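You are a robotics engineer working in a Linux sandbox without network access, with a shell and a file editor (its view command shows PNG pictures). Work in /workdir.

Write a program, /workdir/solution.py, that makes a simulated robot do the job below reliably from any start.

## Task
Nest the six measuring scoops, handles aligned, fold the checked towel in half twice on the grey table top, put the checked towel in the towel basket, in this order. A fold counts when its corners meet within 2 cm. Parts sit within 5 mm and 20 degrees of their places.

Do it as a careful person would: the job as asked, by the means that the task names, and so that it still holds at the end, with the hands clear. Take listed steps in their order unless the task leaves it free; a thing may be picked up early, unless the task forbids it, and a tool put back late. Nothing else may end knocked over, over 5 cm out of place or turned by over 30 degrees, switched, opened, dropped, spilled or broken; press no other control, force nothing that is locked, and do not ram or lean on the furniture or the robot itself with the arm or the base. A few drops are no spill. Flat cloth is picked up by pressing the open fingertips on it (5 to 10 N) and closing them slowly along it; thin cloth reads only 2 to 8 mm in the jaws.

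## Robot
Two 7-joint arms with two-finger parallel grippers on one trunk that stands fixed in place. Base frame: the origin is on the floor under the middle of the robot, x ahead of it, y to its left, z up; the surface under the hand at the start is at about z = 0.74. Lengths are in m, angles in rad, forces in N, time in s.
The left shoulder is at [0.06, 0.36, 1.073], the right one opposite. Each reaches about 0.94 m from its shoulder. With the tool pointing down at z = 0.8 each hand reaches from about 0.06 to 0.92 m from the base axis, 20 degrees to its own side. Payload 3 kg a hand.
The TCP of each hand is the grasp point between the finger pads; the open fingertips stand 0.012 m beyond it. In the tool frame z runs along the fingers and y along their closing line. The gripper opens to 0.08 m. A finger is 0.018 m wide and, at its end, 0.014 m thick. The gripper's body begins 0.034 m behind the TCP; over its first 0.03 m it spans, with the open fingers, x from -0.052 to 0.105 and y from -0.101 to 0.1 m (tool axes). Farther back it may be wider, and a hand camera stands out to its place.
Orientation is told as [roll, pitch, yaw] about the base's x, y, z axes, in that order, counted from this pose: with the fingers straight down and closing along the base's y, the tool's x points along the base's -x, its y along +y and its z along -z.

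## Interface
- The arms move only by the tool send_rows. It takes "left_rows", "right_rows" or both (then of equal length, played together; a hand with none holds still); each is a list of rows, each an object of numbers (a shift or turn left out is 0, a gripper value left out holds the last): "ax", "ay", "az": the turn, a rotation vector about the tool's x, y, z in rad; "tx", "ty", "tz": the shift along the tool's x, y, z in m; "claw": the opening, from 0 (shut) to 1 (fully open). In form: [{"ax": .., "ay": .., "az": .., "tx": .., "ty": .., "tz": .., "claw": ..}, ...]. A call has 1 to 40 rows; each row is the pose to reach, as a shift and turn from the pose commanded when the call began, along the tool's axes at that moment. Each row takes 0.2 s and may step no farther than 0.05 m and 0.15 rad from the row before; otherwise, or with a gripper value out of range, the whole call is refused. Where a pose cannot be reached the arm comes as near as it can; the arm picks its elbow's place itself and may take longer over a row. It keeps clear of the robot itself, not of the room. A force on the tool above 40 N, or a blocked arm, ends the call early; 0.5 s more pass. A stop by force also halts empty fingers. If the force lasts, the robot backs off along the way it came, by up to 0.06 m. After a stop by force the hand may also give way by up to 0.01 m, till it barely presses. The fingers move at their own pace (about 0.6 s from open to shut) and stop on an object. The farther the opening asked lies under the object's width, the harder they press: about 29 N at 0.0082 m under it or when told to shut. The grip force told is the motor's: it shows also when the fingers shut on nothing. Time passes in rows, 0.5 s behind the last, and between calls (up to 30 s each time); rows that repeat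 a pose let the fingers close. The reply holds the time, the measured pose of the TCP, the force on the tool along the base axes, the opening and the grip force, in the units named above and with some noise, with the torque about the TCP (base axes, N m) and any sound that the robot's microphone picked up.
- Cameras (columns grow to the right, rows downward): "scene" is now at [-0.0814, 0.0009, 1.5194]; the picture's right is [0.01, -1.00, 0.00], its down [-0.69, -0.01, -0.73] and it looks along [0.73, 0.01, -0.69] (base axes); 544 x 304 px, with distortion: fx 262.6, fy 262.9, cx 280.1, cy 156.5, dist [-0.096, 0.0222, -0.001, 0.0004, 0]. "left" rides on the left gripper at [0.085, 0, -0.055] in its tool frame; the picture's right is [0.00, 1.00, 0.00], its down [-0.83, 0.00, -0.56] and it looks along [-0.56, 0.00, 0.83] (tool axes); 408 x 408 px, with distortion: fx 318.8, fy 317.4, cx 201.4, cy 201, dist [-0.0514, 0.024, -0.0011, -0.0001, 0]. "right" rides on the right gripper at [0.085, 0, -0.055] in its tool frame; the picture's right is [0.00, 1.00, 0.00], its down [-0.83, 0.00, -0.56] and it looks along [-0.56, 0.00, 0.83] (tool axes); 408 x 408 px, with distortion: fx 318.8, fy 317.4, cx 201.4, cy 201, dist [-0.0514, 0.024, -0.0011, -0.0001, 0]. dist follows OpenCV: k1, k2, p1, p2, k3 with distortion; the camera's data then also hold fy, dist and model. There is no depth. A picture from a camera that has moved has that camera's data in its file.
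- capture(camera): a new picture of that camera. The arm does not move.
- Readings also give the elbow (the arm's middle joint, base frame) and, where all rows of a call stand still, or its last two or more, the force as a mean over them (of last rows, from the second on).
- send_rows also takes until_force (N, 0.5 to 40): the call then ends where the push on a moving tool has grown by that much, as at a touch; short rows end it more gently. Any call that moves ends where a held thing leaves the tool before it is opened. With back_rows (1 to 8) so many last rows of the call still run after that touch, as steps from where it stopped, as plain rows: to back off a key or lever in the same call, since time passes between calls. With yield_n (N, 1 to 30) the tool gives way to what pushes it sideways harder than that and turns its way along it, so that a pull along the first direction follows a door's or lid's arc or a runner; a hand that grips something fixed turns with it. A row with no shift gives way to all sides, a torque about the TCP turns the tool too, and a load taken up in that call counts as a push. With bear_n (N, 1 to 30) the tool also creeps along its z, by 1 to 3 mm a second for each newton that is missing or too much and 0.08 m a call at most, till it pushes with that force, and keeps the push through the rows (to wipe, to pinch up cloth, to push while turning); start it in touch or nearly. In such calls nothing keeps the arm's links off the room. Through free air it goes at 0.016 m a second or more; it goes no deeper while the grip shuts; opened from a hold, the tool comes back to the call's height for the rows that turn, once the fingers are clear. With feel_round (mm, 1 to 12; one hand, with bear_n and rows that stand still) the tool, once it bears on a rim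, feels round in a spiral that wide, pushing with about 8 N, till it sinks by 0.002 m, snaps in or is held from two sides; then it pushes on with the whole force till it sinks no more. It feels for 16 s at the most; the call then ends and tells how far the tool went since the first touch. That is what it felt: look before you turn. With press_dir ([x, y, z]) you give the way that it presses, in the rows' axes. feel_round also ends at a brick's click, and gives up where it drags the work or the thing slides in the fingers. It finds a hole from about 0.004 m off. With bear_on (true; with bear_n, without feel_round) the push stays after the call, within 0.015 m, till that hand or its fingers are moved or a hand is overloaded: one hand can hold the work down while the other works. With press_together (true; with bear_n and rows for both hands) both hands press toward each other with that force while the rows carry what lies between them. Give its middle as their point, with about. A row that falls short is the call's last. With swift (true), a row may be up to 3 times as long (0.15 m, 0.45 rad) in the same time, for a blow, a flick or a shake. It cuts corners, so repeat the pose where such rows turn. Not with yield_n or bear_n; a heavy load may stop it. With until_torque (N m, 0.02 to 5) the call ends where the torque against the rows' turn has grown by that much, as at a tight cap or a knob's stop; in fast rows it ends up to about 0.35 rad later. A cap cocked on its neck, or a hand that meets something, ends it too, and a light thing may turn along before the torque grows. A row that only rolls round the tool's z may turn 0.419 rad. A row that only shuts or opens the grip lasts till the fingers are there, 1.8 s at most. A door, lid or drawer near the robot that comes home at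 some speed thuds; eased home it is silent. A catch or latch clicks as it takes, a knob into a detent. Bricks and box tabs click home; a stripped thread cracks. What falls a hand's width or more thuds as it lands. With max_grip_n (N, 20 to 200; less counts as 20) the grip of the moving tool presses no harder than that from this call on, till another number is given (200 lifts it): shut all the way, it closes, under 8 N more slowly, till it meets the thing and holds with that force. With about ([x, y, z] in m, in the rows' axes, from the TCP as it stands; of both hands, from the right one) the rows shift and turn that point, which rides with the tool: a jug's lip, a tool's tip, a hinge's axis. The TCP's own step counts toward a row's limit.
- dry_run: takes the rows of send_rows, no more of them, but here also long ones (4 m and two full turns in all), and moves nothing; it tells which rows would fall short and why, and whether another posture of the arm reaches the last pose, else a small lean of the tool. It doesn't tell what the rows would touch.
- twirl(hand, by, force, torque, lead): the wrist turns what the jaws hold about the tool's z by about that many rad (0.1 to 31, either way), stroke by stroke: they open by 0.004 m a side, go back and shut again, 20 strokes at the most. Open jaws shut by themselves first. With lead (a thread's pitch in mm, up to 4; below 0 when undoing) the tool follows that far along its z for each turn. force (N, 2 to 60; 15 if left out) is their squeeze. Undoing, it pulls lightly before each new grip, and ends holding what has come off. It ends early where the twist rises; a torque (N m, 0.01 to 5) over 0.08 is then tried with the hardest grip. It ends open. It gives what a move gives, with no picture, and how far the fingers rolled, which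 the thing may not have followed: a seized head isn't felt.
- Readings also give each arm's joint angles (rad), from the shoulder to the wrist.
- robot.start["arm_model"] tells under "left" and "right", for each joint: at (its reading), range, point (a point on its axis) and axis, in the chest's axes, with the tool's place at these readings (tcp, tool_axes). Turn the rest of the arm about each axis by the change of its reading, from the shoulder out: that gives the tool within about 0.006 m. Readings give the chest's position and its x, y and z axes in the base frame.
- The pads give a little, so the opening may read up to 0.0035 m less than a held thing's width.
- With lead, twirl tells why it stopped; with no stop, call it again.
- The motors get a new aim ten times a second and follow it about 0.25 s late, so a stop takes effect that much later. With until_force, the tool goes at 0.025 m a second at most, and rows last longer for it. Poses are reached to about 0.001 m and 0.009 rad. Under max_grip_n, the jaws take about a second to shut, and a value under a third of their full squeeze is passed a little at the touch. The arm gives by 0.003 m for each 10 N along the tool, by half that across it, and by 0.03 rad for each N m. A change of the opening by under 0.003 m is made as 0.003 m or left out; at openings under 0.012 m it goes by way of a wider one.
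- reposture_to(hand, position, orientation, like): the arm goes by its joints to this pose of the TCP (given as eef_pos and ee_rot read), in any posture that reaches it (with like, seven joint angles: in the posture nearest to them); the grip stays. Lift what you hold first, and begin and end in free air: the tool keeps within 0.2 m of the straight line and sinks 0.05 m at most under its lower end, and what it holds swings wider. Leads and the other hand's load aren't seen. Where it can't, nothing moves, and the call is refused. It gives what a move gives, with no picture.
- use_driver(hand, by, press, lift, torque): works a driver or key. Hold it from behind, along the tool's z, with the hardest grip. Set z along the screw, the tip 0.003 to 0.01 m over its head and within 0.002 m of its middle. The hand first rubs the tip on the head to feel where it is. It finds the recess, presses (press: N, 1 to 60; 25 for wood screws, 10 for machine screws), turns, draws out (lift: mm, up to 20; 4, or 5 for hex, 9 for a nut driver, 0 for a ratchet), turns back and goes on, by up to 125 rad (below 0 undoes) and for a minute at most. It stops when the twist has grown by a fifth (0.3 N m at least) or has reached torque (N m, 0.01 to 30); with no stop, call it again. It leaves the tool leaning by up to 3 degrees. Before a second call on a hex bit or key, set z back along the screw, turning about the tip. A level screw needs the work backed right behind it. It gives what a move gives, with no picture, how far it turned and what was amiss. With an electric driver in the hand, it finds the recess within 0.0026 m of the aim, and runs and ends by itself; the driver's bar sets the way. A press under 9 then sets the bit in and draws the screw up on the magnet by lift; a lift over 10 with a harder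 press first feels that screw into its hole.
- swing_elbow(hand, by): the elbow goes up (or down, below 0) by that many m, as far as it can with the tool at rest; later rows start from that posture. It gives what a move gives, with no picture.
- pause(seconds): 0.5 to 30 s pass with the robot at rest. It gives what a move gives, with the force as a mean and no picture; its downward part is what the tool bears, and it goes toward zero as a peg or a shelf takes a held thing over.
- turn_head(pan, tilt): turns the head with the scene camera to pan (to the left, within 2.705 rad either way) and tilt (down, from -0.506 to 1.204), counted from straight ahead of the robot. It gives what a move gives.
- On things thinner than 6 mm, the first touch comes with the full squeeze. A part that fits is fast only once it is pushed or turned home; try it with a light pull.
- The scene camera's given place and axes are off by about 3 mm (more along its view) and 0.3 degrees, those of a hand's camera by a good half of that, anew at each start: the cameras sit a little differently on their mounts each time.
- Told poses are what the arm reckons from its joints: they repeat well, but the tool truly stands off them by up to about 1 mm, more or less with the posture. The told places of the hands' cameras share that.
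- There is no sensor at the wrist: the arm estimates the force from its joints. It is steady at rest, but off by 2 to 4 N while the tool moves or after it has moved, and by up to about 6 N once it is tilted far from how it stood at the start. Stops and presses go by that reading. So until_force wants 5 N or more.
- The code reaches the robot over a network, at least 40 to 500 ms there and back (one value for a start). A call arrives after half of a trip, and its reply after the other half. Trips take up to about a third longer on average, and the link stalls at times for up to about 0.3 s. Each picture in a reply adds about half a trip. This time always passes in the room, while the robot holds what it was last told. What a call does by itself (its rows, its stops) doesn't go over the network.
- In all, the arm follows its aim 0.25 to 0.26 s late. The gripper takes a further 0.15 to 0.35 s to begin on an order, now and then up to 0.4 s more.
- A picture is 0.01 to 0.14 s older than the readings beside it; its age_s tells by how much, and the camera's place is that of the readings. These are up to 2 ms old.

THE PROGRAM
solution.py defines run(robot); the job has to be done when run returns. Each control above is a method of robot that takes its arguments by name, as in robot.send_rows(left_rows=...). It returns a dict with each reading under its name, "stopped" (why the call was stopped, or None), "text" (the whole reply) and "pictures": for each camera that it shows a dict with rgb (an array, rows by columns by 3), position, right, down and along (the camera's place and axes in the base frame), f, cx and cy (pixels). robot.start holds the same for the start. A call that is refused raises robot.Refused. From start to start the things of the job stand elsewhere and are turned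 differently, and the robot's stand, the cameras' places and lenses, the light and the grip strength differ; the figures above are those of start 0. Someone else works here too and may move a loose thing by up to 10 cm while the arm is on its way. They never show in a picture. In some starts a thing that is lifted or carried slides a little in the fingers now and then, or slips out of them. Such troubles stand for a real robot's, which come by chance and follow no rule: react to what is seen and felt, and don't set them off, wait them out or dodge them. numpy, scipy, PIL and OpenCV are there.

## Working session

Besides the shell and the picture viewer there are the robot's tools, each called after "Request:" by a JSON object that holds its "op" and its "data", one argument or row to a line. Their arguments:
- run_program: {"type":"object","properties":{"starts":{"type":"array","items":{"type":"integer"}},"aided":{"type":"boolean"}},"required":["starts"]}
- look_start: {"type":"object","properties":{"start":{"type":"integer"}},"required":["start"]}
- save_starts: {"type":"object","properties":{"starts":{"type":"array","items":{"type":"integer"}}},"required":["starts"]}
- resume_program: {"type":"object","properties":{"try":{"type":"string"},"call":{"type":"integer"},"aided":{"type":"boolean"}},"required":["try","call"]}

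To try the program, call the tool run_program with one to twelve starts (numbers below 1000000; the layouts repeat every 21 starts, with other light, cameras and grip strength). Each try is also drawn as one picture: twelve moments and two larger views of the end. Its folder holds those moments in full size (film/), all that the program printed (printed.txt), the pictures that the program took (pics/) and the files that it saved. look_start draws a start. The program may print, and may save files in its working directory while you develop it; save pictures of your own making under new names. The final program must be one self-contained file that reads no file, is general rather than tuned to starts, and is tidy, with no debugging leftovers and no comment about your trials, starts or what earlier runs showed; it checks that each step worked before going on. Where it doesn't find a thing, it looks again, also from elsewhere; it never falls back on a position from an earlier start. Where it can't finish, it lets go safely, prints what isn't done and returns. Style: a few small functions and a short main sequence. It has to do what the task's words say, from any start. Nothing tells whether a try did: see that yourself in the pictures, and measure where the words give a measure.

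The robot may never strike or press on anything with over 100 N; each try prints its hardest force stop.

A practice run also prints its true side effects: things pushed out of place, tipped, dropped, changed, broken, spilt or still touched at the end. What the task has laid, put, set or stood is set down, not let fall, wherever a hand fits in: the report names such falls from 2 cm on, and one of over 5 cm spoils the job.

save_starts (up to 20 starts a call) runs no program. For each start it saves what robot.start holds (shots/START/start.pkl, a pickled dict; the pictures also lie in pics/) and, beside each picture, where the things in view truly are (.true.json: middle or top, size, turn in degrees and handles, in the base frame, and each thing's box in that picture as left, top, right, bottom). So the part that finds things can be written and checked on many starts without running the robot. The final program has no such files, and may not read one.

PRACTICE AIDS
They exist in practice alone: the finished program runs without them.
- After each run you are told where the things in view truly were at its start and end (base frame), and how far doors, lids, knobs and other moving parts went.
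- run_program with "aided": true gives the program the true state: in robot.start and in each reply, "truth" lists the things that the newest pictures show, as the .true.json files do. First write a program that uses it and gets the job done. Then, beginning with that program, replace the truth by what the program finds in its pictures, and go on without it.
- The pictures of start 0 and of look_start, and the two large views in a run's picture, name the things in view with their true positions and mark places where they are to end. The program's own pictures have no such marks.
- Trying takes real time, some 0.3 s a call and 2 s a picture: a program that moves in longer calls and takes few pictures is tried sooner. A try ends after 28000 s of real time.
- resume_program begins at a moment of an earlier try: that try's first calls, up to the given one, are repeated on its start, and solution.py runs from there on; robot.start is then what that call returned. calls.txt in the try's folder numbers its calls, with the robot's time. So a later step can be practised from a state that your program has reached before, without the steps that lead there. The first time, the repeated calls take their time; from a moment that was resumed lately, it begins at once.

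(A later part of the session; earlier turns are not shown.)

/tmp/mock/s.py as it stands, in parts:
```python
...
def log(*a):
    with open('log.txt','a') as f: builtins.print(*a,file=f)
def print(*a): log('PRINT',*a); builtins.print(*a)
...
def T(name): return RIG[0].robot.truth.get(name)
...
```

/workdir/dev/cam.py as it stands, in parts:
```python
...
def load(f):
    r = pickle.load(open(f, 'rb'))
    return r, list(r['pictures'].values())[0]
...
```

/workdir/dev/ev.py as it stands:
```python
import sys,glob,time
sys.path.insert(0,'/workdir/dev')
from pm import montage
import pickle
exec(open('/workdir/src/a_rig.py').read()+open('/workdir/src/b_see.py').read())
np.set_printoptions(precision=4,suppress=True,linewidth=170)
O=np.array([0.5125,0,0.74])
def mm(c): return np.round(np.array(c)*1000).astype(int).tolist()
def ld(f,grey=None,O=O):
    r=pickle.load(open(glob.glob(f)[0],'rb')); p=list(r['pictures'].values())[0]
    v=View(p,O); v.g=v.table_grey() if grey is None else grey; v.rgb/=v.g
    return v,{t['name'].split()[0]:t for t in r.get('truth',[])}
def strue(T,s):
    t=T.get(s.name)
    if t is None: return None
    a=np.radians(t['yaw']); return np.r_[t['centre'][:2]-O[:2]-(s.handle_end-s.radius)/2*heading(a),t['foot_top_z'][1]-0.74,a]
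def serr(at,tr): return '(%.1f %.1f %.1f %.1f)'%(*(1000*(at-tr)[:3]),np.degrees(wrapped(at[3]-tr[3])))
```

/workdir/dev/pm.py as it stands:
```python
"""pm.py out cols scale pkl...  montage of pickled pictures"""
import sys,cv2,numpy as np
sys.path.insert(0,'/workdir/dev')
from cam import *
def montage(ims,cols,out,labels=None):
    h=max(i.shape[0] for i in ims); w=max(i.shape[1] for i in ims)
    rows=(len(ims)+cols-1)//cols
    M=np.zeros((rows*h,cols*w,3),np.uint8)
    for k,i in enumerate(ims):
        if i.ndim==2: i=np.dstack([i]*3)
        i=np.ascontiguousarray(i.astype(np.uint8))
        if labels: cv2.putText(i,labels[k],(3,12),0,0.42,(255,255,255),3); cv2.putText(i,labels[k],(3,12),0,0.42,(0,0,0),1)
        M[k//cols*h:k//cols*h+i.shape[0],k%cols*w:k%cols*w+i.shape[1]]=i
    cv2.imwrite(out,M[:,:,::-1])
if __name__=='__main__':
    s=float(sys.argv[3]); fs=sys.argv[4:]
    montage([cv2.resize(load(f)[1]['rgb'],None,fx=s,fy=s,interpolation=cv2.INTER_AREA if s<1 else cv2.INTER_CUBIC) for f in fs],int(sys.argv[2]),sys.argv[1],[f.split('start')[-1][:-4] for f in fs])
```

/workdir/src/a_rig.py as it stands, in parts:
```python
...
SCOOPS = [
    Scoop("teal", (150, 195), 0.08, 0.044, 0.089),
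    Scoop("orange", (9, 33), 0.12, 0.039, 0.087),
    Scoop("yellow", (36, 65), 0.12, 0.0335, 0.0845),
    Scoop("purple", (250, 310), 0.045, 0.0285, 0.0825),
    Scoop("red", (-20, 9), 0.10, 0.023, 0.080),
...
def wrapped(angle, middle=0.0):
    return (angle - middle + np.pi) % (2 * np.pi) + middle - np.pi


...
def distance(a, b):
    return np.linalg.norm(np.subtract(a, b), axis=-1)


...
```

Request:
{"op": "resume_program", "data": {
  "try": "039_start44",
  "call": 171
}}

```text
start 44: the program ran to its end; ended at 351 s after 16 calls; force stops 0; side effects: none; picture: runs/040_start44/film.png
truly, at the start (base frame, m): orange measuring scoop middle [0.735, 0.231, 0.769], turned 90.0 degrees; yellow measuring scoop middle [0.835, 0.226, 0.769], turned 90.0 degrees; purple measuring scoop middle [0.785, 0.308, 0.769], turned -90.0 degrees; red measuring scoop middle [0.677, 0.312, 0.769], turned -90.0 degrees; blue measuring scoop middle [0.589, 0.323, 0.768], turned -90.0 degrees; checked towel middle [0.782, -0.121, 0.741], its own corners [[0.616, 0.095, 0.741], [0.626, -0.328, 0.741], [0.942, -0.331, 0.741], [0.932, 0.092, 0.742]], 100% lying open; grey table top top [0.78, -0.11, 0.74], turned -90.0 degrees; towel basket top [0.723, -0.49, 0.744], turned -90.0 degrees; teal measuring scoop middle [0.625, 0.235, 0.769], turned 90.0 degrees; draining tray middle [0.723, 0.265, 0.747], turned -90.0 degrees; door lever middle [0.389, 0.572, 1.021], turned to -0.0 degrees (shut 0.0, open 40.0)
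truly, at the end (base frame, m): orange measuring scoop middle [0.625, 0.237, 0.773], turned 90.0 degrees; yellow measuring scoop middle [0.625, 0.239, 0.777], turned 91.0 degrees; purple measuring scoop middle [0.625, 0.239, 0.781], turned 88.0 degrees; red measuring scoop middle [0.624, 0.24, 0.784], turned 90.0 degrees; blue measuring scoop middle [0.626, 0.24, 0.788], turned 88.0 degrees; checked towel middle [0.709, -0.044, 0.742], its own corners [[0.927, -0.118, 0.742], [0.509, -0.118, 0.742], [0.497, -0.119, 0.738], [0.92, -0.117, 0.741]], 53% lying open; towel basket top [0.723, -0.49, 0.744], turned -90.0 degrees; teal measuring scoop middle [0.625, 0.235, 0.769], turned 90.0 degrees; draining tray middle [0.723, 0.265, 0.747], turned -90.0 degrees
truly, parts that move: door lever turns from 0 (shut) to 40 (open) degrees: -0 at the start, -0 to -0 on the way, -0 at the end
```

```bash
cd /workdir && cut -c1-260 runs/040_start44/log.txt
```

```text
[ 0.008   0.0175  0.1299 -1.5778  0.0019 -0.148 ] [ 0.0093 -0.1019  0.13    1.5666  0.0056  0.148 ]
0.11 0.12 left hand would fall short: row 4 (row 4: the arm would meet the other arm; short by 0.012 m and 0.052 rad; another posture of the arm reaches the last pose)
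0.11 0.15 left hand would fall short: row 4 (row 4: the arm would meet the other arm; short by 0.019 m and 0.087 rad; another posture of the arm reaches the last pose)
0.11 0.18 left hand would fall short: row 4 (row 4: the arm would meet the other arm; short by 0.011 m and 0.052 rad; another posture of the arm reaches the last pose)
0.11 0.21 left hand would fall short: row 4 (row 4: the arm would meet the other arm; short by 0.011 m and 0.052 rad; another posture of the arm reaches the last pose)
0.115 0.12 left hand would fall short: row 4 (row 4: the arm would meet the other arm; short by 0.009 m and 0.052 rad; another posture of the arm reaches the last pose)
0.115 0.15 left hand would fall short: row 4 (row 4: the arm would meet the other arm; short by 0.017 m and 0.07 rad; another posture of the arm reaches the last pose)
0.115 0.18 left hand would fall short: row 4 (row 4: the arm would meet the other arm; short by 0.011 m and 0.052 rad; another posture of the arm reaches the last pose)
0.115 0.21 left hand would fall short: row 4 (row 4: the arm would meet the other arm; short by 0.011 m and 0.052 rad; another posture of the arm reaches the last pose)
0.12 0.12 left hand would fall short: row 4 (row 4: the arm would meet the other arm; short by 0.007 m and 0.035 rad; another posture of the arm reaches the last pose)
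0.12 0.15 left hand would fall short: row 4 (row 4: the arm would meet the other arm; short by 0.012 m and 0.052 rad; another posture of the arm reaches the last pose)
0.12 0.18 left hand would fall short: row 4 (row 4: the arm would meet the other arm; short by 0.011 m and 0.052 rad; another posture of the arm reaches the last pose)
0.12 0.21 left hand would fall short: row 4 (row 4: the arm would meet the other arm; short by 0.011 m and 0.052 rad; another posture of the arm reaches the last pose)
0.126 0.12 left hand would fall short: row 4 (row 4: the arm would meet the other arm; short by 0.005 m and 0.017 rad; another posture of the arm reaches the last pose)
0.126 0.15 every row is in reach
0.126 0.18 left hand would fall short: row 4 (row 4: the arm would meet the other arm; short by 0.011 m and 0.052 rad; another posture of the arm reaches the last pose)
0.126 0.21 left hand would fall short: row 4 (row 4: the arm would meet the other arm; short by 0.011 m and 0.052 rad; another posture of the arm reaches the last pose)
```

```bash
cd /workdir && grep -H "NOTE" runs/03[5689]*/log.txt | cut -c1-250 | head -40; for d in runs/03[689]_*; do grep "fold_second.*grip_flap" $d/arm.txt | head -1 | python3 -c "
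import sys,re
for l in sys.stdin:
    v=re.findall(r'\[([^\]]*)\]',l); a=eval(v[0]); b=eval(v[4]); print('$d'[5:],a,round(a[1]-b[1],3),v[3],'|',v[7])"; done | head -40
```

```text
runs/035_start17/log.txt:  NOTE 70 fold_second>fold_over left hand out of reach, approached as far as the arm can: row 4 (row 4: the arm is stretched; short by 0.005 m and 0.0 rad)
runs/035_start2/log.txt:  NOTE 68 fold_second>fold_over>carry left hand out of reach, approached as far as the arm can: row 8 (row 8: the arm is stretched; short by 0.005 m and 0.0 rad)
runs/035_start20/log.txt:  NOTE 70 fold_second>fold_over left hand out of reach, approached as far as the arm can: row 3 (row 3: the arm would meet the other arm; short by 0.004 m and 0.0 rad)
runs/039_start44/log.txt:  NOTE 173 fold_second>fold_over>take_near_edge>grip_flap left hand out of reach, approached as far as the arm can: row 3 (row 3: the arm would meet the other arm; short by 0.014 m and 0.07 rad)
runs/039_start44/log.txt:  NOTE 180 fold_second>fold_over>take_near_edge>grip_flap left hand out of reach, approached as far as the arm can: row 2 (row 2: the arm would meet the other arm; short by 0.011 m and 0.052 rad)
036_start0 (0.521, 0.057, 0.794) 0.126 0.24, 0.22, 1.31 | 0.23, -0.21, 1.31
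036_start1 (0.521, 0.022, 0.795) 0.126 0.23, 0.2, 1.3 | 0.25, -0.24, 1.31
036_start10 (0.523, 0.022, 0.795) 0.125 0.23, 0.2, 1.3 | 0.24, -0.24, 1.32
036_start11 (0.521, 0.022, 0.796) 0.126 0.23, 0.21, 1.3 | 0.24, -0.24, 1.32
036_start2 (0.528, 0.015, 0.796) 0.126 0.24, 0.21, 1.3 | 0.25, -0.24, 1.31
036_start3 (0.521, 0.062, 0.795) 0.125 0.24, 0.22, 1.31 | 0.23, -0.21, 1.31
036_start4 (0.519, 0.02, 0.795) 0.125 0.23, 0.2, 1.3 | 0.24, -0.24, 1.32
036_start5 (0.52, 0.057, 0.795) 0.125 0.23, 0.22, 1.31 | 0.23, -0.21, 1.31
036_start6 (0.517, 0.061, 0.796) 0.125 0.23, 0.22, 1.31 | 0.23, -0.21, 1.31
036_start7 (0.517, 0.062, 0.795) 0.126 0.23, 0.22, 1.31 | 0.23, -0.21, 1.31
036_start8 (0.521, 0.063, 0.795) 0.126 0.24, 0.22, 1.31 | 0.23, -0.21, 1.31
036_start9 (0.523, 0.062, 0.795) 0.126 0.24, 0.21, 1.31 | 0.23, -0.21, 1.31
038_start12 (0.523, 0.019, 0.794) 0.125 0.24, 0.21, 1.3 | 0.24, -0.24, 1.31
038_start13 (0.52, 0.06, 0.795) 0.126 0.23, 0.21, 1.31 | 0.23, -0.21, 1.31
038_start14 (0.519, 0.058, 0.796) 0.126 0.23, 0.21, 1.31 | 0.23, -0.21, 1.31
038_start15 (0.519, 0.061, 0.795) 0.125 0.23, 0.22, 1.31 | 0.23, -0.21, 1.31
038_start16 (0.52, 0.061, 0.795) 0.126 0.23, 0.22, 1.31 | 0.23, -0.21, 1.31
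038_start17 (0.521, 0.058, 0.796) 0.126 0.23, 0.21, 1.31 | 0.23, -0.21, 1.31
038_start18 (0.517, 0.058, 0.796) 0.126 0.23, 0.21, 1.31 | 0.23, -0.21, 1.31
038_start19 (0.522, 0.063, 0.795) 0.127 0.24, 0.22, 1.31 | 0.23, -0.21, 1.31
038_start2 (0.523, 0.016, 0.795) 0.126 0.24, 0.21, 1.3 | 0.25, -0.24, 1.31
038_start20 (0.519, 0.063, 0.794) 0.126 0.24, 0.22, 1.31 | 0.23, -0.21, 1.31
038_start6 (0.519, 0.061, 0.795) 0.126 0.23, 0.22, 1.31 | 0.23, -0.21, 1.31
038_start9 (0.52, 0.061, 0.795) 0.126 0.23, 0.22, 1.31 | 0.23, -0.21, 1.31
039_start20 (0.52, 0.062, 0.796) 0.127 0.23, 0.21, 1.31 | 0.23, -0.21, 1.31
039_start23 (0.522, 0.018, 0.796) 0.126 0.23, 0.2, 1.3 | 0.24, -0.24, 1.31
039_start24 (0.519, 0.059, 0.795) 0.127 0.23, 0.21, 1.31 | 0.23, -0.21, 1.31
039_start26 (0.522, 0.063, 0.796) 0.126 0.24, 0.22, 1.31 | 0.23, -0.21, 1.31
039_start29 (0.521, 0.06, 0.795) 0.125 0.23, 0.21, 1.31 | 0.23, -0.21, 1.31
039_start32 (0.519, 0.02, 0.795) 0.125 0.23, 0.2, 1.3 | 0.24, -0.24, 1.32
039_start35 (0.518, 0.06, 0.795) 0.124 0.23, 0.22, 1.31 | 0.23, -0.21, 1.31
039_start41 (0.52, 0.056, 0.796) 0.126 0.23, 0.21, 1.31 | 0.23, -0.21, 1.31
039_start44 (0.518, 0.019, 0.809) 0.127 0.24, 0.24, 1.31 | 0.24, -0.24, 1.32
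039_start47 (0.523, 0.055, 0.794) 0.125 0.24, 0.21, 1.31 | 0.23, -0.21, 1.31
039_start49 (0.52, 0.061, 0.796) 0.126 0.23, 0.22, 1.31 | 0.23, -0.21, 1.31
039_start52 (0.521, 0.019, 0.795) 0.126 0.23, 0.2, 1.3 | 0.24, -0.24, 1.32
```

```bash
cd /workdir && cat > dev/e25.py <<'EOF'
"""moves of un-nested scoops between consecutive pictures"""
exec(open('/workdir/dev/ev.py').read())
for run in sys.argv[1:]:
  for d in sorted(glob.glob('/workdir/runs/%s_*'%run)):
    last={}; first=None
    for f in sorted(glob.glob(d+'/v*_l_*.pkl')):
        r=pickle.load(open(f,'rb')); T={t['name'].split()[0]:t for t in r.get('truth',[])}
        if first is None and 'teal' in T: first=strue(T,SCOOPS[0])
        for s in SCOOPS:
            tr=strue(T,s)
            if tr is None: continue
            if s.name in last and distance(tr[:2],last[s.name][:2])>0.012 and tr[2]<0.056 and last[s.name][2]<0.056:
                print(f[14:40],s.name,'from',mm(last[s.name][:2]-[0,first[1]]),'by',mm((tr-last[s.name])[:3]),int(np.degrees(wrapped(tr[3]-last[s.name][3]))),T[s.name]['tilt'],r.get('where','')[-40:])
            last[s.name]=tr
EOF
python3 dev/e25.py 025 026 029 031 032 036 038 039 2>&1 | tail -40
```

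```text
029_start44/v10_l_find_sco yellow from [322, -12] by [-2, 12, 0] 0 0 nest_scoops>add>find_nest>find_scoop
029_start47/v09_l_pick_sco yellow from [322, -12] by [13, 28, 0] 0 0 nest_scoops>add>add_scoop>pick_scoop
029_start47/v14_l_find_sco yellow from [335, 16] by [-1, 15, 0] 4 0 nest_scoops>add>find_nest>find_scoop
029_start49/v10_l_lower_in purple from [273, 123] by [-47, -5, 0] -55 0 nest_scoops>add>add_scoop>lower_into
029_start49/v10_l_lower_in red from [165, 128] by [-40, -8, 0] -40 0 nest_scoops>add>add_scoop>lower_into
029_start49/v10_l_lower_in blue from [77, 140] by [-36, -4, 0] -18 0 nest_scoops>add>add_scoop>lower_into
029_start53/v04_l_find_sco red from [165, 127] by [31, -1, 0] 0 0 nest_scoops>add>add_scoop>find_scoop
031_start57/v04_l_find_pil orange from [223, -5] by [-23, -16, 0] 0 0 est_scoops>is_nested>find_nest>find_pile
031_start64/v19_l_find_pil teal from [111, -5] by [-12, 2, 0] 27 0 nest_scoops>add_scoop>insert>find_pile
031_start64/v19_l_find_pil blue from [77, 140] by [-46, -48, 0] -179 111 nest_scoops>add_scoop>insert>find_pile
032_start68/v07_l_find_pil yellow from [322, -12] by [10, 29, 0] 2 0 est_scoops>is_nested>find_nest>find_pile
038_start13/v18_l_find_pil red from [165, 127] by [34, -91, 0] 0 0 est_scoops>is_nested>find_nest>find_pile
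038_start9/v13_l_find_pile purple from [273, 122] by [-8, -55, 0] 0 0 est_scoops>is_nested>find_nest>find_pile
039_start35/v13_l_find_pil purple from [273, 123] by [-55, -80, 0] 0 0 est_scoops>is_nested>find_nest>find_pile
039_start47/v16_l_find_pil red from [165, 128] by [27, -48, 0] 2 0 est_scoops>is_nested>find_nest>find_pile
039_start52/v07_l_find_pil orange from [223, -6] by [23, -19, 0] 0 0 est_scoops>is_nested>find_nest>find_pile
```

```bash
cd /workdir && python3 - <<'EOF'
import json,glob
for f in glob.glob('shots/7/pics/*scene*.true.json')[:1] or glob.glob('shots/7/**/*.true.json',recursive=True)[:1]:
    d=json.load(open(f)); 
    for t in (d if isinstance(d,list) else d.get('things',d.values())): print(t)
EOF
cat > dev/e26.py <<'EOF'
"""scoop end errors: cup centre and box middle, relative to teal and to host"""
exec(open('/workdir/dev/ev.py').read())
A=[]
for run in sys.argv[1:]:
  for d in sorted(glob.glob('/workdir/runs/%s_*'%run)):
    L=[l for l in open(d+'/log.txt') if 'NESTED fan' in l]
    if not L: continue
    v=np.array(eval(L[-1].split('5 ',1)[1]),float)
    off=np.array([(s.handle_end-s.radius)/2*1000 for s in SCOOPS[1:]])
    a=np.radians(v[:,3]); mid=v[:,:2]+np.c_[-np.sin(a),np.cos(a)-1]*off[:,None]
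    print(d[-11:],'cup',np.hypot(*v[:,:2].T).round(1),'mid',np.hypot(*mid.T).round(1),'yaw',v[:,3]); A.append(np.c_[v[:,:2],mid,v[:,3]])
A=np.array(A); print(A.mean(0).round(1)); print(A.std(0).round(1))
EOF
python3 dev/e26.py 038 039
```

```text
{'name': 'orange measuring scoop', 'centre': [0.735, 0.381, 0.769], 'size': [0.126, 0.078, 0.05], 'yaw': 90.0, 'tilt': 0, 'foot_top_z': [0.744, 0.794], 'box': [151, 139, 185, 161]}
{'name': 'yellow measuring scoop', 'centre': [0.835, 0.377, 0.769], 'size': [0.118, 0.067, 0.05], 'yaw': 90.0, 'tilt': 0, 'foot_top_z': [0.744, 0.794], 'box': [159, 125, 190, 143]}
{'name': 'purple measuring scoop', 'centre': [0.785, 0.458, 0.769], 'size': [0.111, 0.057, 0.049], 'yaw': -90.0, 'tilt': 0, 'foot_top_z': [0.744, 0.793], 'box': [137, 135, 165, 152]}
{'name': 'red measuring scoop', 'centre': [0.677, 0.462, 0.769], 'size': [0.103, 0.046, 0.049], 'yaw': -90.0, 'tilt': 0, 'foot_top_z': [0.744, 0.793], 'box': [129, 154, 156, 171]}
{'name': 'blue measuring scoop', 'centre': [0.589, 0.473, 0.768], 'size': [0.096, 0.036, 0.049], 'yaw': -90.0, 'tilt': 0, 'foot_top_z': [0.744, 0.793], 'box': [120, 172, 147, 188]}
{'name': 'checked towel', 'centre': [0.706, 0.058, 0.741], 'corners': [[0.566, -0.16, 0.741], [0.881, -0.139, 0.741], [0.839, 0.282, 0.742], [0.524, 0.261, 0.741]], 'top_z': 0.743, 'own_corners': [[0.524, 0.261, 0.741], [0.566, -0.16, 0.741], [0.881, -0.139, 0.741], [0.839, 0.282, 0.742]], 'lies_open': 1.0, 'box': [193, 126, 310, 197]}
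{'name': 'grey table top', 'top': [0.78, 0.04, 0.74], 'size': [1.26, 0.515], 'yaw': -90.0}
{'name': 'towel basket', 'top': [0.723, -0.34, 0.744], 'size': [0.244, 0.274], 'yaw': -90.0}
{'name': 'teal measuring scoop', 'centre': [0.625, 0.386, 0.769], 'size': [0.133, 0.088, 0.05], 'yaw': 90.0, 'tilt': 0, 'foot_top_z': [0.744, 0.794], 'box': [141, 157, 180, 184]}
{'name': 'towel basket', 'centre': [0.723, -0.34, 0.76], 'size': [0.25, 0.28, 0.04], 'yaw': -90.0, 'tilt': 0, 'foot_top_z': [0.74, 0.78], 'box': [314, 119, 392, 176]}
{'name': 'door lever', 'centre': [0.389, 0.722, 1.021], 'handles': [[0.358, 0.644, 1.022]], 'moves': 'turns', 'axis': [0.0, -1.0, 0.0], 'pivot': [0.428, 0.702, 1.02], 'now': -0.0, 'shut_open': [0.0, 40.0], 'box': [-6, 162, 23, 205]}
{'name': 'draining tray', 'centre': [0.723, 0.415, 0.747], 'size': [0.24, 0.33, 0.014], 'yaw': -90.0, 'tilt': 0, 'foot_top_z': [0.74, 0.754], 'box': [118, 128, 197, 192]}
038_start12 cup [1.  0.  1.4 1.  2.2] mid [1.  0.9 3.5 3.5 2.7] yaw [ 0.  2. -5. -5. -5.]
038_start13 cup [1.4 1.  2.2 1.  2.2] mid [1.4 1.1 2.5 4.5 2.3] yaw [ 0.  1. -1. 11.  4.]
038_start14 cup [1.  3.  1.4 0.  1. ] mid [1.  3.9 1.4 3.5 3.3] yaw [ 0. -2.  0.  7. -6.]
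038_start15 cup [1.  0.  1.4 1.4 0. ] mid [1.  0.  1.4 2.2 2.1] yaw [0. 0. 0. 6. 4.]
038_start16 cup [3.2 0.  2.2 0.  1. ] mid [3.2 0.4 2.2 0.5 1. ] yaw [0. 1. 0. 1. 0.]
038_start17 cup [1.  0.  3.2 1.4 2. ] mid [1.  0.4 3.2 1.8 2.6] yaw [ 0.  1.  0. -1. -3.]
038_start18 cup [2.  2.2 1.4 1.4 1.4] mid [2.  2.1 1.8 1.4 3.2] yaw [ 1.  1. -1.  0.  4.]
038_start19 cup [2.2 0.  1.4 0.  1. ] mid [2.4 0.9 1.1 3.5 0.5] yaw [-1.  2.  1.  7.  1.]
/038_start6 cup [1.  1.  1.4 1.4 1.4] mid [1.  1.  1.4 1.8 2. ] yaw [ 0.  0.  0.  1. -5.]
/038_start9 cup [1.  1.  1.  1.4 1. ] mid [1.3 0.1 0.5 2.7 4.7] yaw [-2. -2.  1.  3.  7.]
039_start20 cup [1.4 1.  1.  2.2 4.1] mid [2.1 1.4 1.  3.2 5.7] yaw [-2.  1.  0.  2.  3.]
039_start23 cup [1.  1.  2.8 1.  1.4] mid [0.6 1.4 2.8 1.1 1. ] yaw [1. 2. 0. 1. 2.]
039_start24 cup [1.  1.  1.  1.4 2.2] mid [1.1 1.9 3.4 2.2 2.7] yaw [ 1.  2. -5. -2.  5.]
039_start26 cup [2.2 0.  1.  2.2 1. ] mid [2.2 0.4 1.  5.1 1. ] yaw [0. 1. 0. 6. 0.]
039_start29 cup [1.4 1.4 1.4 1.  3. ] mid [1.4 1.8 1.4 1.8 3. ] yaw [0. 1. 0. 3. 0.]
039_start32 cup [1.  1.4 1.4 1.4 1. ] mid [1.4 1.4 1.4 5.5 2.3] yaw [-1.  0.  0.  9.  4.]
039_start35 cup [2.  1.4 0.  1.  0. ] mid [2.2 2.1 0.5 4.  0. ] yaw [-2.  2.  1.  8.  0.]
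039_start41 cup [1.4 1.  1.  2.2 3. ] mid [2.8 1.4 1.1 2.3 4.1] yaw [4. 1. 1. 4. 5.]
039_start44 cup [1.  1.  1.  1.4 2. ] mid [1.  1.1 0.1 1.4 2.3] yaw [ 0.  1. -2.  0. -2.]
039_start47 cup [2.  2.8 1.4 0.  1. ] mid [2.  2.8 1.1 1.5 1.1] yaw [ 1.  0.  1.  3. -1.]
039_start49 cup [2.  1.  0.  1.  2.2] mid [0.3 1.9 0.5 1.5 2.1] yaw [4. 2. 1. 1. 1.]
039_start52 cup [1.  0.  1.4 1.  2. ] mid [0.2 0.9 1.1 1.4 3.4] yaw [ 2.  2. -1.  2.  5.]
[[ 0.4  0.8  0.3  0.8  0.3]
 [-0.1  0.2 -0.5  0.2  0.9]
 [ 0.6 -0.5  0.8 -0.6 -0.4]
 [-0.2 -0.2 -1.7 -0.3  3. ]
 [-0.2 -1.1 -0.7 -1.2  1. ]]
[[0.8 1.  1.  1.  1.5]
 [1.  0.8 1.3 0.8 1.1]
 [0.7 1.1 1.1 1.1 1.6]
 [0.9 0.9 2.2 0.8 3.8]
 [1.1 1.1 2.1 1.1 3.6]]
```

```bash
cd /workdir; wc -l src/*.py dev/wrap.py dev/mock.py; cat src/a_rig.py
```

```text
  187 src/a_rig.py
  183 src/b_see.py
  480 src/c_act.py
   76 dev/wrap.py
   53 dev/mock.py
  979 total
"""Nest the six measuring scoops, fold the checked towel twice and lay it in its basket.

Places are told in the table's frame: the origin lies on the top's front edge, x runs into the
table, y to the left and z up. A pose is [x, y, z, yaw, ahead, left]: the TCP, its turn about the
upright, and how far the fingers lean toward +x and +y. The four corners of a rectangle are listed
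near left, near right, far right, far left.
"""
from collections import namedtuple

import cv2
import numpy as np
from scipy import ndimage, optimize
from scipy.spatial.transform import Rotation

HANDS = ("left", "right")
SIDE = {"left": 1, "right": -1}
TABLE_Z = 0.74
FULL_OPENING = 0.08
FINGERTIP = 0.012
CAMERA = np.array([0.085, 0.0, -0.055])
FINGERS_DOWN = np.diag([-1.0, 1.0, -1.0])
PIXEL = 0.001

Scoop = namedtuple("Scoop", "name hues chroma radius handle_end")
SCOOPS = [
    Scoop("teal", (150, 195), 0.08, 0.044, 0.089),
    Scoop("orange", (9, 33), 0.12, 0.039, 0.087),
    Scoop("yellow", (36, 65), 0.12, 0.0335, 0.0845),
    Scoop("purple", (250, 310), 0.045, 0.0285, 0.0825),
    Scoop("red", (-20, 9), 0.10, 0.023, 0.080),
    Scoop("blue", (200, 240), 0.055, 0.018, 0.078),
]
HANDLE_WIDTH = 0.0175
CUP_HEIGHT = 0.05
CUP_POINTS = 90
TAPER = 0.05
RIM_Z = 0.0535
NEST_STEP = 0.0037
PINCH_OPENING = 0.02
RELEASE_GAP = 0.016

TOWEL_SIDES = {1: (0.156, 0.423), 2: (0.16, 0.211)}
Fold = namedtuple("Fold", "draw_x draw_z far_x fall skew")
FIRST_FOLD = Fold(-0.074, 0.058, 0.193, 0.033, 0.003)
SECOND_FOLD = Fold(-0.148, 0.11, 0.206, 0.03, -0.002)
FOLD_ARC = ((1.45, 0.85), (1.05, 0.93), (0.55, 0.74))
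LAY_LEAN = -0.35
LAY_Z = 0.032
BASKET_RIM_Z = 0.04


class Trouble(Exception):
    """A step did not go as planned."""


def expect(condition, otherwise):
    if not condition:
        raise Trouble(otherwise)


# ---------------------------------------------------------------- geometry

def heading(angle):
    return np.array([np.cos(angle), np.sin(angle)])


def azimuth(vector):
    return np.arctan2(vector[1], vector[0])


def wrapped(angle, middle=0.0):
    return (angle - middle + np.pi) % (2 * np.pi) + middle - np.pi


def turned(points, angle):
    return np.asarray(points) @ np.array([heading(angle), heading(angle + np.pi / 2)])


def distance(a, b):
    return np.linalg.norm(np.subtract(a, b), axis=-1)


def pose(xy, z, yaw, ahead=0.0, left=0.0):
    return np.array([*xy, z, yaw, ahead, left])


def shifted(tool, x=0.0, y=0.0, z=0.0):
    return tool + [x, y, z, 0, 0, 0]


def tool_axes(tool):
    rotation = Rotation.from_rotvec([tool[5], -tool[4], 0]) * Rotation.from_euler("z", tool[3])
    return rotation.as_matrix() @ FINGERS_DOWN


def placing(point, tool):
    """The pose that brings this point of the tool, instead of the TCP, to the given place."""
    return shifted(tool, *(-tool_axes(tool) @ point))


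def overhead(xy, height, yaw, lean):
    """The pose that holds the hand's camera over a place, leaning it toward straight down."""
    return placing(CAMERA, pose(xy, height, yaw, *(-lean * heading(yaw))))


# ---------------------------------------------------------------- the robot

class Rig:
    """The robot, moved and read in the table's frame."""

    def __init__(self, robot):
        self.robot, self.state = robot, robot.start
        self.origin = np.array([0.0, 0.0, TABLE_Z])
        self.grey = {}
        self.camera_error = {hand: np.zeros(3) for hand in HANDS}

    def pose(self, hand):
        place = self.state[hand + "_eef_pos"] - self.origin
        turn = Rotation.from_euler("xyz", self.state[hand + "_ee_rot"]).as_matrix()
        ahead, left = -turn[:2, 2] / np.sinc(np.arccos(min(turn[2, 2], 1.0)) / np.pi)
        yaw = azimuth(Rotation.from_rotvec([-left, ahead, 0]).apply(turn[:, 0]))
        return np.array([*place, wrapped(yaw, -SIDE[hand]), ahead, left])

    def width(self, hand):
        return self.state[hand + "_grip_width"]

    def command(self, control, **arguments):
        try:
            self.state = getattr(self.robot, control)(**arguments)
        except self.robot.Refused as refusal:
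            raise Trouble(refusal) from None

    def row(self, hand, tool, opening):
        now = self.pose(hand)
        back = tool_axes(now).T
        turn = Rotation.from_matrix(back @ tool_axes(tool)).as_rotvec()
        row = dict(zip(("tx", "ty", "tz", "ax", "ay", "az"), [*back @ (tool - now)[:3], *turn]))
        if opening is not None:
            row["claw"] = opening / FULL_OPENING
        return {key: float(value) for key, value in row.items()}

    def play(self, paths, openings, **options):
        """Play poses row by row. Tells whether an until_force call ended at a touch."""
        for first in range(0, len(openings), 40):
            part = slice(first, first + 40)
            rows = {hand + "_rows": [self.row(hand, *row) for row in zip(path[part], openings[part])]
                    for hand, path in paths.items()}
            self.command("send_rows", **rows, **options)
            if self.state["stopped"]:
                expect("until_force" in options, self.state["stopped"])
                return True
            free = slice(2 if "bear_n" in options else 3)
            for hand, path in paths.items():
                expect(distance(self.pose(hand)[free], path[part][-1][free]) < 0.01,
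                       f"the {hand} hand cannot reach its place")
        return False

    def move(self, goals, step=0.04, opening=None, **options):
        """Move the hands together, in straight lines through their lists of poses."""
        stops = np.array([[self.pose(hand), *poses] for hand, poses in goals.items()])
        legs = []
        for start, end in zip(stops.swapaxes(0, 1), stops.swapaxes(0, 1)[1:]):
            rows = max(distance(start[:, :3], end[:, :3]).max() / step,
                       distance(start[:, 3:], end[:, 3:]).max() / 0.13)
            legs.extend(np.linspace(start, end, int(rows) + 2)[1:])
        paths = dict(zip(goals, np.swapaxes(legs, 0, 1)))
        return self.play(paths, [opening] * len(legs), **options)

    def stay(self, hands, openings, **options):
        self.play({hand: [self.pose(hand)] * len(openings) for hand in hands}, openings, **options)

    def rise(self, hands, by, **options):
        self.move({hand: [shifted(self.pose(hand), z=by)] for hand in hands}, 0.02, **options)

    def raise_elbow(self, hand):
        """Bring the elbow up over the arm, so that it does not swing out toward a wall."""
        self.command("swing_elbow", hand=hand, by=0.3)

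    def look(self, hand):
        view = View(self.robot.capture(camera=hand)["pictures"][hand], self.origin)
        view.place -= tool_axes(self.pose(hand)) @ self.camera_error[hand]
        if hand not in self.grey:
            self.grey[hand] = view.table_grey()
        view.rgb /= self.grey[hand]
        return view
```

```bash
cd /workdir; cat src/b_see.py
```

```text
# ---------------------------------------------------------------- seeing

def greenness(rgb):
    return np.log(rgb) @ np.float32([-0.5, 1, -0.5])


def warmth(rgb):
    return np.log(rgb) @ np.float32([1, 0, -1])


def likeness(rgb, scoops):
    """From 0 to 1: how strongly each pixel shows the colour of one of these scoops."""
    chroma = rgb @ np.exp(2j * np.pi / 3 * np.arange(3)) / rgb.sum(axis=-1)
    total = np.zeros(chroma.shape)
    for scoop in scoops:
        low, high = np.radians(scoop.hues)
        inside = wrapped(np.angle(chroma), low + np.pi) < high
        total += inside * np.clip(np.abs(chroma) / scoop.chroma - 0.5, 0, 1)
    return ndimage.grey_closing(total, 4)


def morph(mask, operation, size):
    kernel = cv2.getStructuringElement(cv2.MORPH_ELLIPSE, (int(size / PIXEL) | 1,) * 2)
    return cv2.morphologyEx(mask.astype(np.uint8), operation, kernel) > 0


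def largest(mask):
    labels, count = ndimage.label(mask)
    return labels == np.bincount(labels[mask], minlength=2)[1:].argmax() + 1 if count else mask


def grid(middle, reach, z):
    """The points of a level patch, PIXEL apart."""
    axes = [np.arange(m - r, m + r, PIXEL) for m, r in zip(middle, np.broadcast_to(reach, 2))]
    return np.stack(np.broadcast_arrays(axes[0][:, None], axes[1], z), axis=-1)


class View:
    """A picture with its camera's place in the table's frame."""

    def __init__(self, picture, origin):
        self.picture = picture
        self.place = picture["position"] - origin
        self.axes = np.array([picture[key] for key in ("right", "down", "along")])
        self.rgb = cv2.GaussianBlur(np.float32(picture["rgb"]), (0, 0), 0.8) + 4

    def sample(self, image, points, outside=0.0):
        """The values of an image of this camera where it shows these points."""
        picture = self.picture
        x, y, z = np.moveaxis((points - self.place) @ self.axes.T, -1, 0)
        x, y = (np.clip(v / np.maximum(z, 1e-3), -1, 1) for v in (x, y))
        k1, k2, p1, p2, k3 = picture["dist"]
        r2 = x * x + y * y
        scale = 1 + r2 * (k1 + r2 * (k2 + r2 * k3))
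        u = picture["cx"] + picture["f"] * (x * scale + 2 * p1 * x * y + p2 * (r2 + 2 * x * x))
        v = picture["cy"] + picture["fy"] * (y * scale + p1 * (r2 + 2 * y * y) + 2 * p2 * x * y)
        return ndimage.map_coordinates(image, [v, u], order=1, cval=outside)

    def table_grey(self):
        """The colour of the grey top, which is the commonest colour in the upper picture."""
        rgb = cv2.blur(self.rgb, (5, 5))[:len(self.rgb) * 2 // 3].reshape(-1, 3)
        green = greenness(rgb)
        counts, bounds = np.histogram(green, np.arange(-0.3, 0.3, 0.003))
        commonest = bounds[ndimage.gaussian_filter1d(counts, 1.5).argmax()] + 0.0015
        rgb = rgb[np.abs(green - commonest) < 0.008]
        return np.median(rgb / rgb[:, 1:2], axis=0)


def front_edge(view):
    """The x of the longest sharp step in colour across the picture, leaving green things out."""
    points = grid(view.place[:2] - [0.1, 0], (0.12, 0.3), 0.0)[:, ::3]
    steps = 0
    for image in (np.log(view.rgb[..., 1]), 2 * warmth(view.rgb)):
        image = ndimage.median_filter(view.sample(image, points), (13, 3))
        steps = np.hypot(steps, ndimage.gaussian_filter(image, (2, 1), order=(1, 0)))
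    green = morph(view.sample(greenness(view.rgb), points) > 0.07, cv2.MORPH_DILATE, 0.005)
    scores = np.where(green, 0, steps / (steps + 0.03)).mean(axis=1)
    return points[scores.argmax(), 0, 0] if scores.max() > 0.3 else None


def cloth_points(view, points):
    """Those of the points that the towel covers: its green stripes with the gaps filled."""
    green, warm, light = (view.sample(image, points)
                          for image in (greenness(view.rgb), warmth(view.rgb), view.rgb[..., 1]))
    green = np.where((warm > -0.35) & (warm < 0.42), green, 0)
    checks = morph(green > 0.2, cv2.MORPH_OPEN, 0.005)
    green *= np.minimum(1, light / (0.65 * ndimage.maximum_filter(light, 65) + 1))
    stripes = morph(ndimage.uniform_filter(green, 3) > 0.058, cv2.MORPH_OPEN, 0.005)
    stripes = ndimage.binary_propagation(checks, mask=stripes & morph(checks, cv2.MORPH_DILATE, 0.062))
    return points[largest(morph(stripes, cv2.MORPH_CLOSE, 0.045))][:, :2]


def corner(cloth, outward):
    """The cloth's corner that lies outermost along both of the two outward axes."""
    spread = cloth @ np.transpose(outward)
    tip = np.median(spread[np.argsort(spread.sum(axis=1))[-60:]], axis=0)
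    close = spread[distance(spread, tip) < 0.025]
    return np.percentile(close, 99, axis=0) @ np.asarray(outward)


def corners_of(cloth, ahead):
    """The cloth's four corners, as seen along that one of its axes which is nearest to ahead."""
    angle = np.radians(cv2.minAreaRect(np.float32(cloth))[2])
    angle += np.round((ahead - angle) / (np.pi / 2)) * np.pi / 2
    return np.array([corner(cloth, turned(np.diag(signs), angle))
                     for signs in ((-1, 1), (-1, -1), (1, -1), (1, 1))])


def scoop_guess(view, pile):
    """The rough [x, y, z, heading of the handle] of a scoop with those nested in it, or None."""
    scoop, colour = pile[0], likeness(view.rgb, pile)
    points = grid((0.24, 0.33), (0.26, 0.36), RIM_Z)
    patch = morph(view.sample(colour, points) > 0.7, cv2.MORPH_CLOSE, 0.007)
    depth = ndimage.distance_transform_edt(ndimage.binary_fill_holes(patch))
    if not 0.6 < depth.max() * PIXEL / scoop.radius < 1.5:
        return None
    cup = points[depth >= depth.max() - 1].mean(axis=0)
    guesses = [np.array([*cup, angle]) for angle in np.arange(-np.pi, np.pi, 0.05)]
    along = np.linspace(scoop.radius + 0.012, scoop.handle_end - 0.006, 12)
    rays = np.stack(np.broadcast_arrays(along[:, None], [-0.017, -0.005, 0.005, 0.017], 0), axis=-1)
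    return max(guesses, key=lambda at: (view.sample(colour, on_scoop(rays, at)) @ [-1, 2, 2, -1]).sum())


def on_scoop(points, at):
    return np.concatenate([turned(points[..., :2], at[3]), points[..., 2:]], axis=-1) + at[:3]


def silhouette(view, scoop, at, wall):
    """Points of a scoop's outline in this view, in its own axes, and the way outward from each."""
    radial = heading(np.linspace(0.6, 2 * np.pi - 0.6, CUP_POINTS)).T
    along = np.linspace(scoop.radius + 0.004, scoop.handle_end - 0.002, 20)
    top = np.vstack([scoop.radius * radial,
                     *([(x, side * HANDLE_WIDTH / 2) for x in along] for side in (1, -1)),
                     [(scoop.handle_end, y) for y in np.linspace(-0.006, 0.006, 8)]])
    outward = np.vstack([radial, [(0, 1)] * 20, [(0, -1)] * 20, [(1, 0)] * 8])
    eye = turned(view.place[:2] - at[:2], -at[3])
    facing = np.sum((eye - top) * outward, axis=1) > TAPER * (view.place[2] - at[2])
    drop = (facing * np.repeat([wall, 0.003], [CUP_POINTS, 48]))[:, None]
    return np.hstack([top - TAPER * drop * outward, -drop]), np.hstack([outward, 0 * drop])


def scoop_fit(view, pile, guess, held=(), wall=CUP_HEIGHT):
    """Fit a scoop's outline. Gives [x, y, z, heading] and how well its visible part matches."""
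    outline, outward = (part[:CUP_POINTS if pile[1:] else None] for part in silhouette(view, pile[0], guess, wall))
    colour = likeness(view.rgb, pile)
    colour[ndimage.binary_dilation(likeness(view.rgb, held) > 0.5, iterations=3)] = np.nan

    def contrast(at, band):
        offsets = np.multiply.outer(np.linspace(-band, band, 8), outward)
        profile = view.sample(colour, on_scoop(outline + offsets, at), np.nan)
        return profile[:4].mean(axis=0) - profile[4:].mean(axis=0)

    def misfit(at, band):
        return 1.5 * (at[3] - guess[3]) ** 2 - np.nansum(contrast(at, band)) / len(outline)

    at = guess
    for band in (0.008, 0.003, 0.0012):
        simplex = at + np.vstack([np.zeros(4), np.diag([1, 1, 2, 15]) * band / 2])
        at = optimize.minimize(misfit, at, (band,), "Nelder-Mead",
                               options={"initial_simplex": simplex, "xatol": 1e-4, "fatol": 1e-3}).x
    cup = contrast(at, 0.003)[:CUP_POINTS]
    return at, np.nansum(cup) / max(np.isfinite(cup).sum(), 0.35 * CUP_POINTS)


def handle_fan(view, nest, aligned):
    """The middle and the width of the angle that the nest's handles cover."""
    angles = aligned + np.arange(-1.3, 1.3, 0.01)
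    ring = np.c_[nest[:2] + 0.062 * heading(angles).T, np.full_like(angles, RIM_Z + 2.5 * NEST_STEP)]
    covered = angles[ndimage.binary_opening(view.sample(likeness(view.rgb, SCOOPS), ring) > 0.8, iterations=3)]
    expect(len(covered), "the handles are not in sight")
    return (covered[0] + covered[-1]) / 2, covered[-1] - covered[0]


def towel_in(view):
    return cloth_points(view, grid((0.22, view.place[1]), (0.29, 0.32), 0.002))


def basket_in(view):
    points = grid((0.26, view.place[1]), (0.25, 0.32), BASKET_RIM_Z)
    tan = view.sample(warmth(view.rgb), points) > 0.45
    return points[largest(morph(tan, cv2.MORPH_OPEN, 0.005))][:, :2]
```

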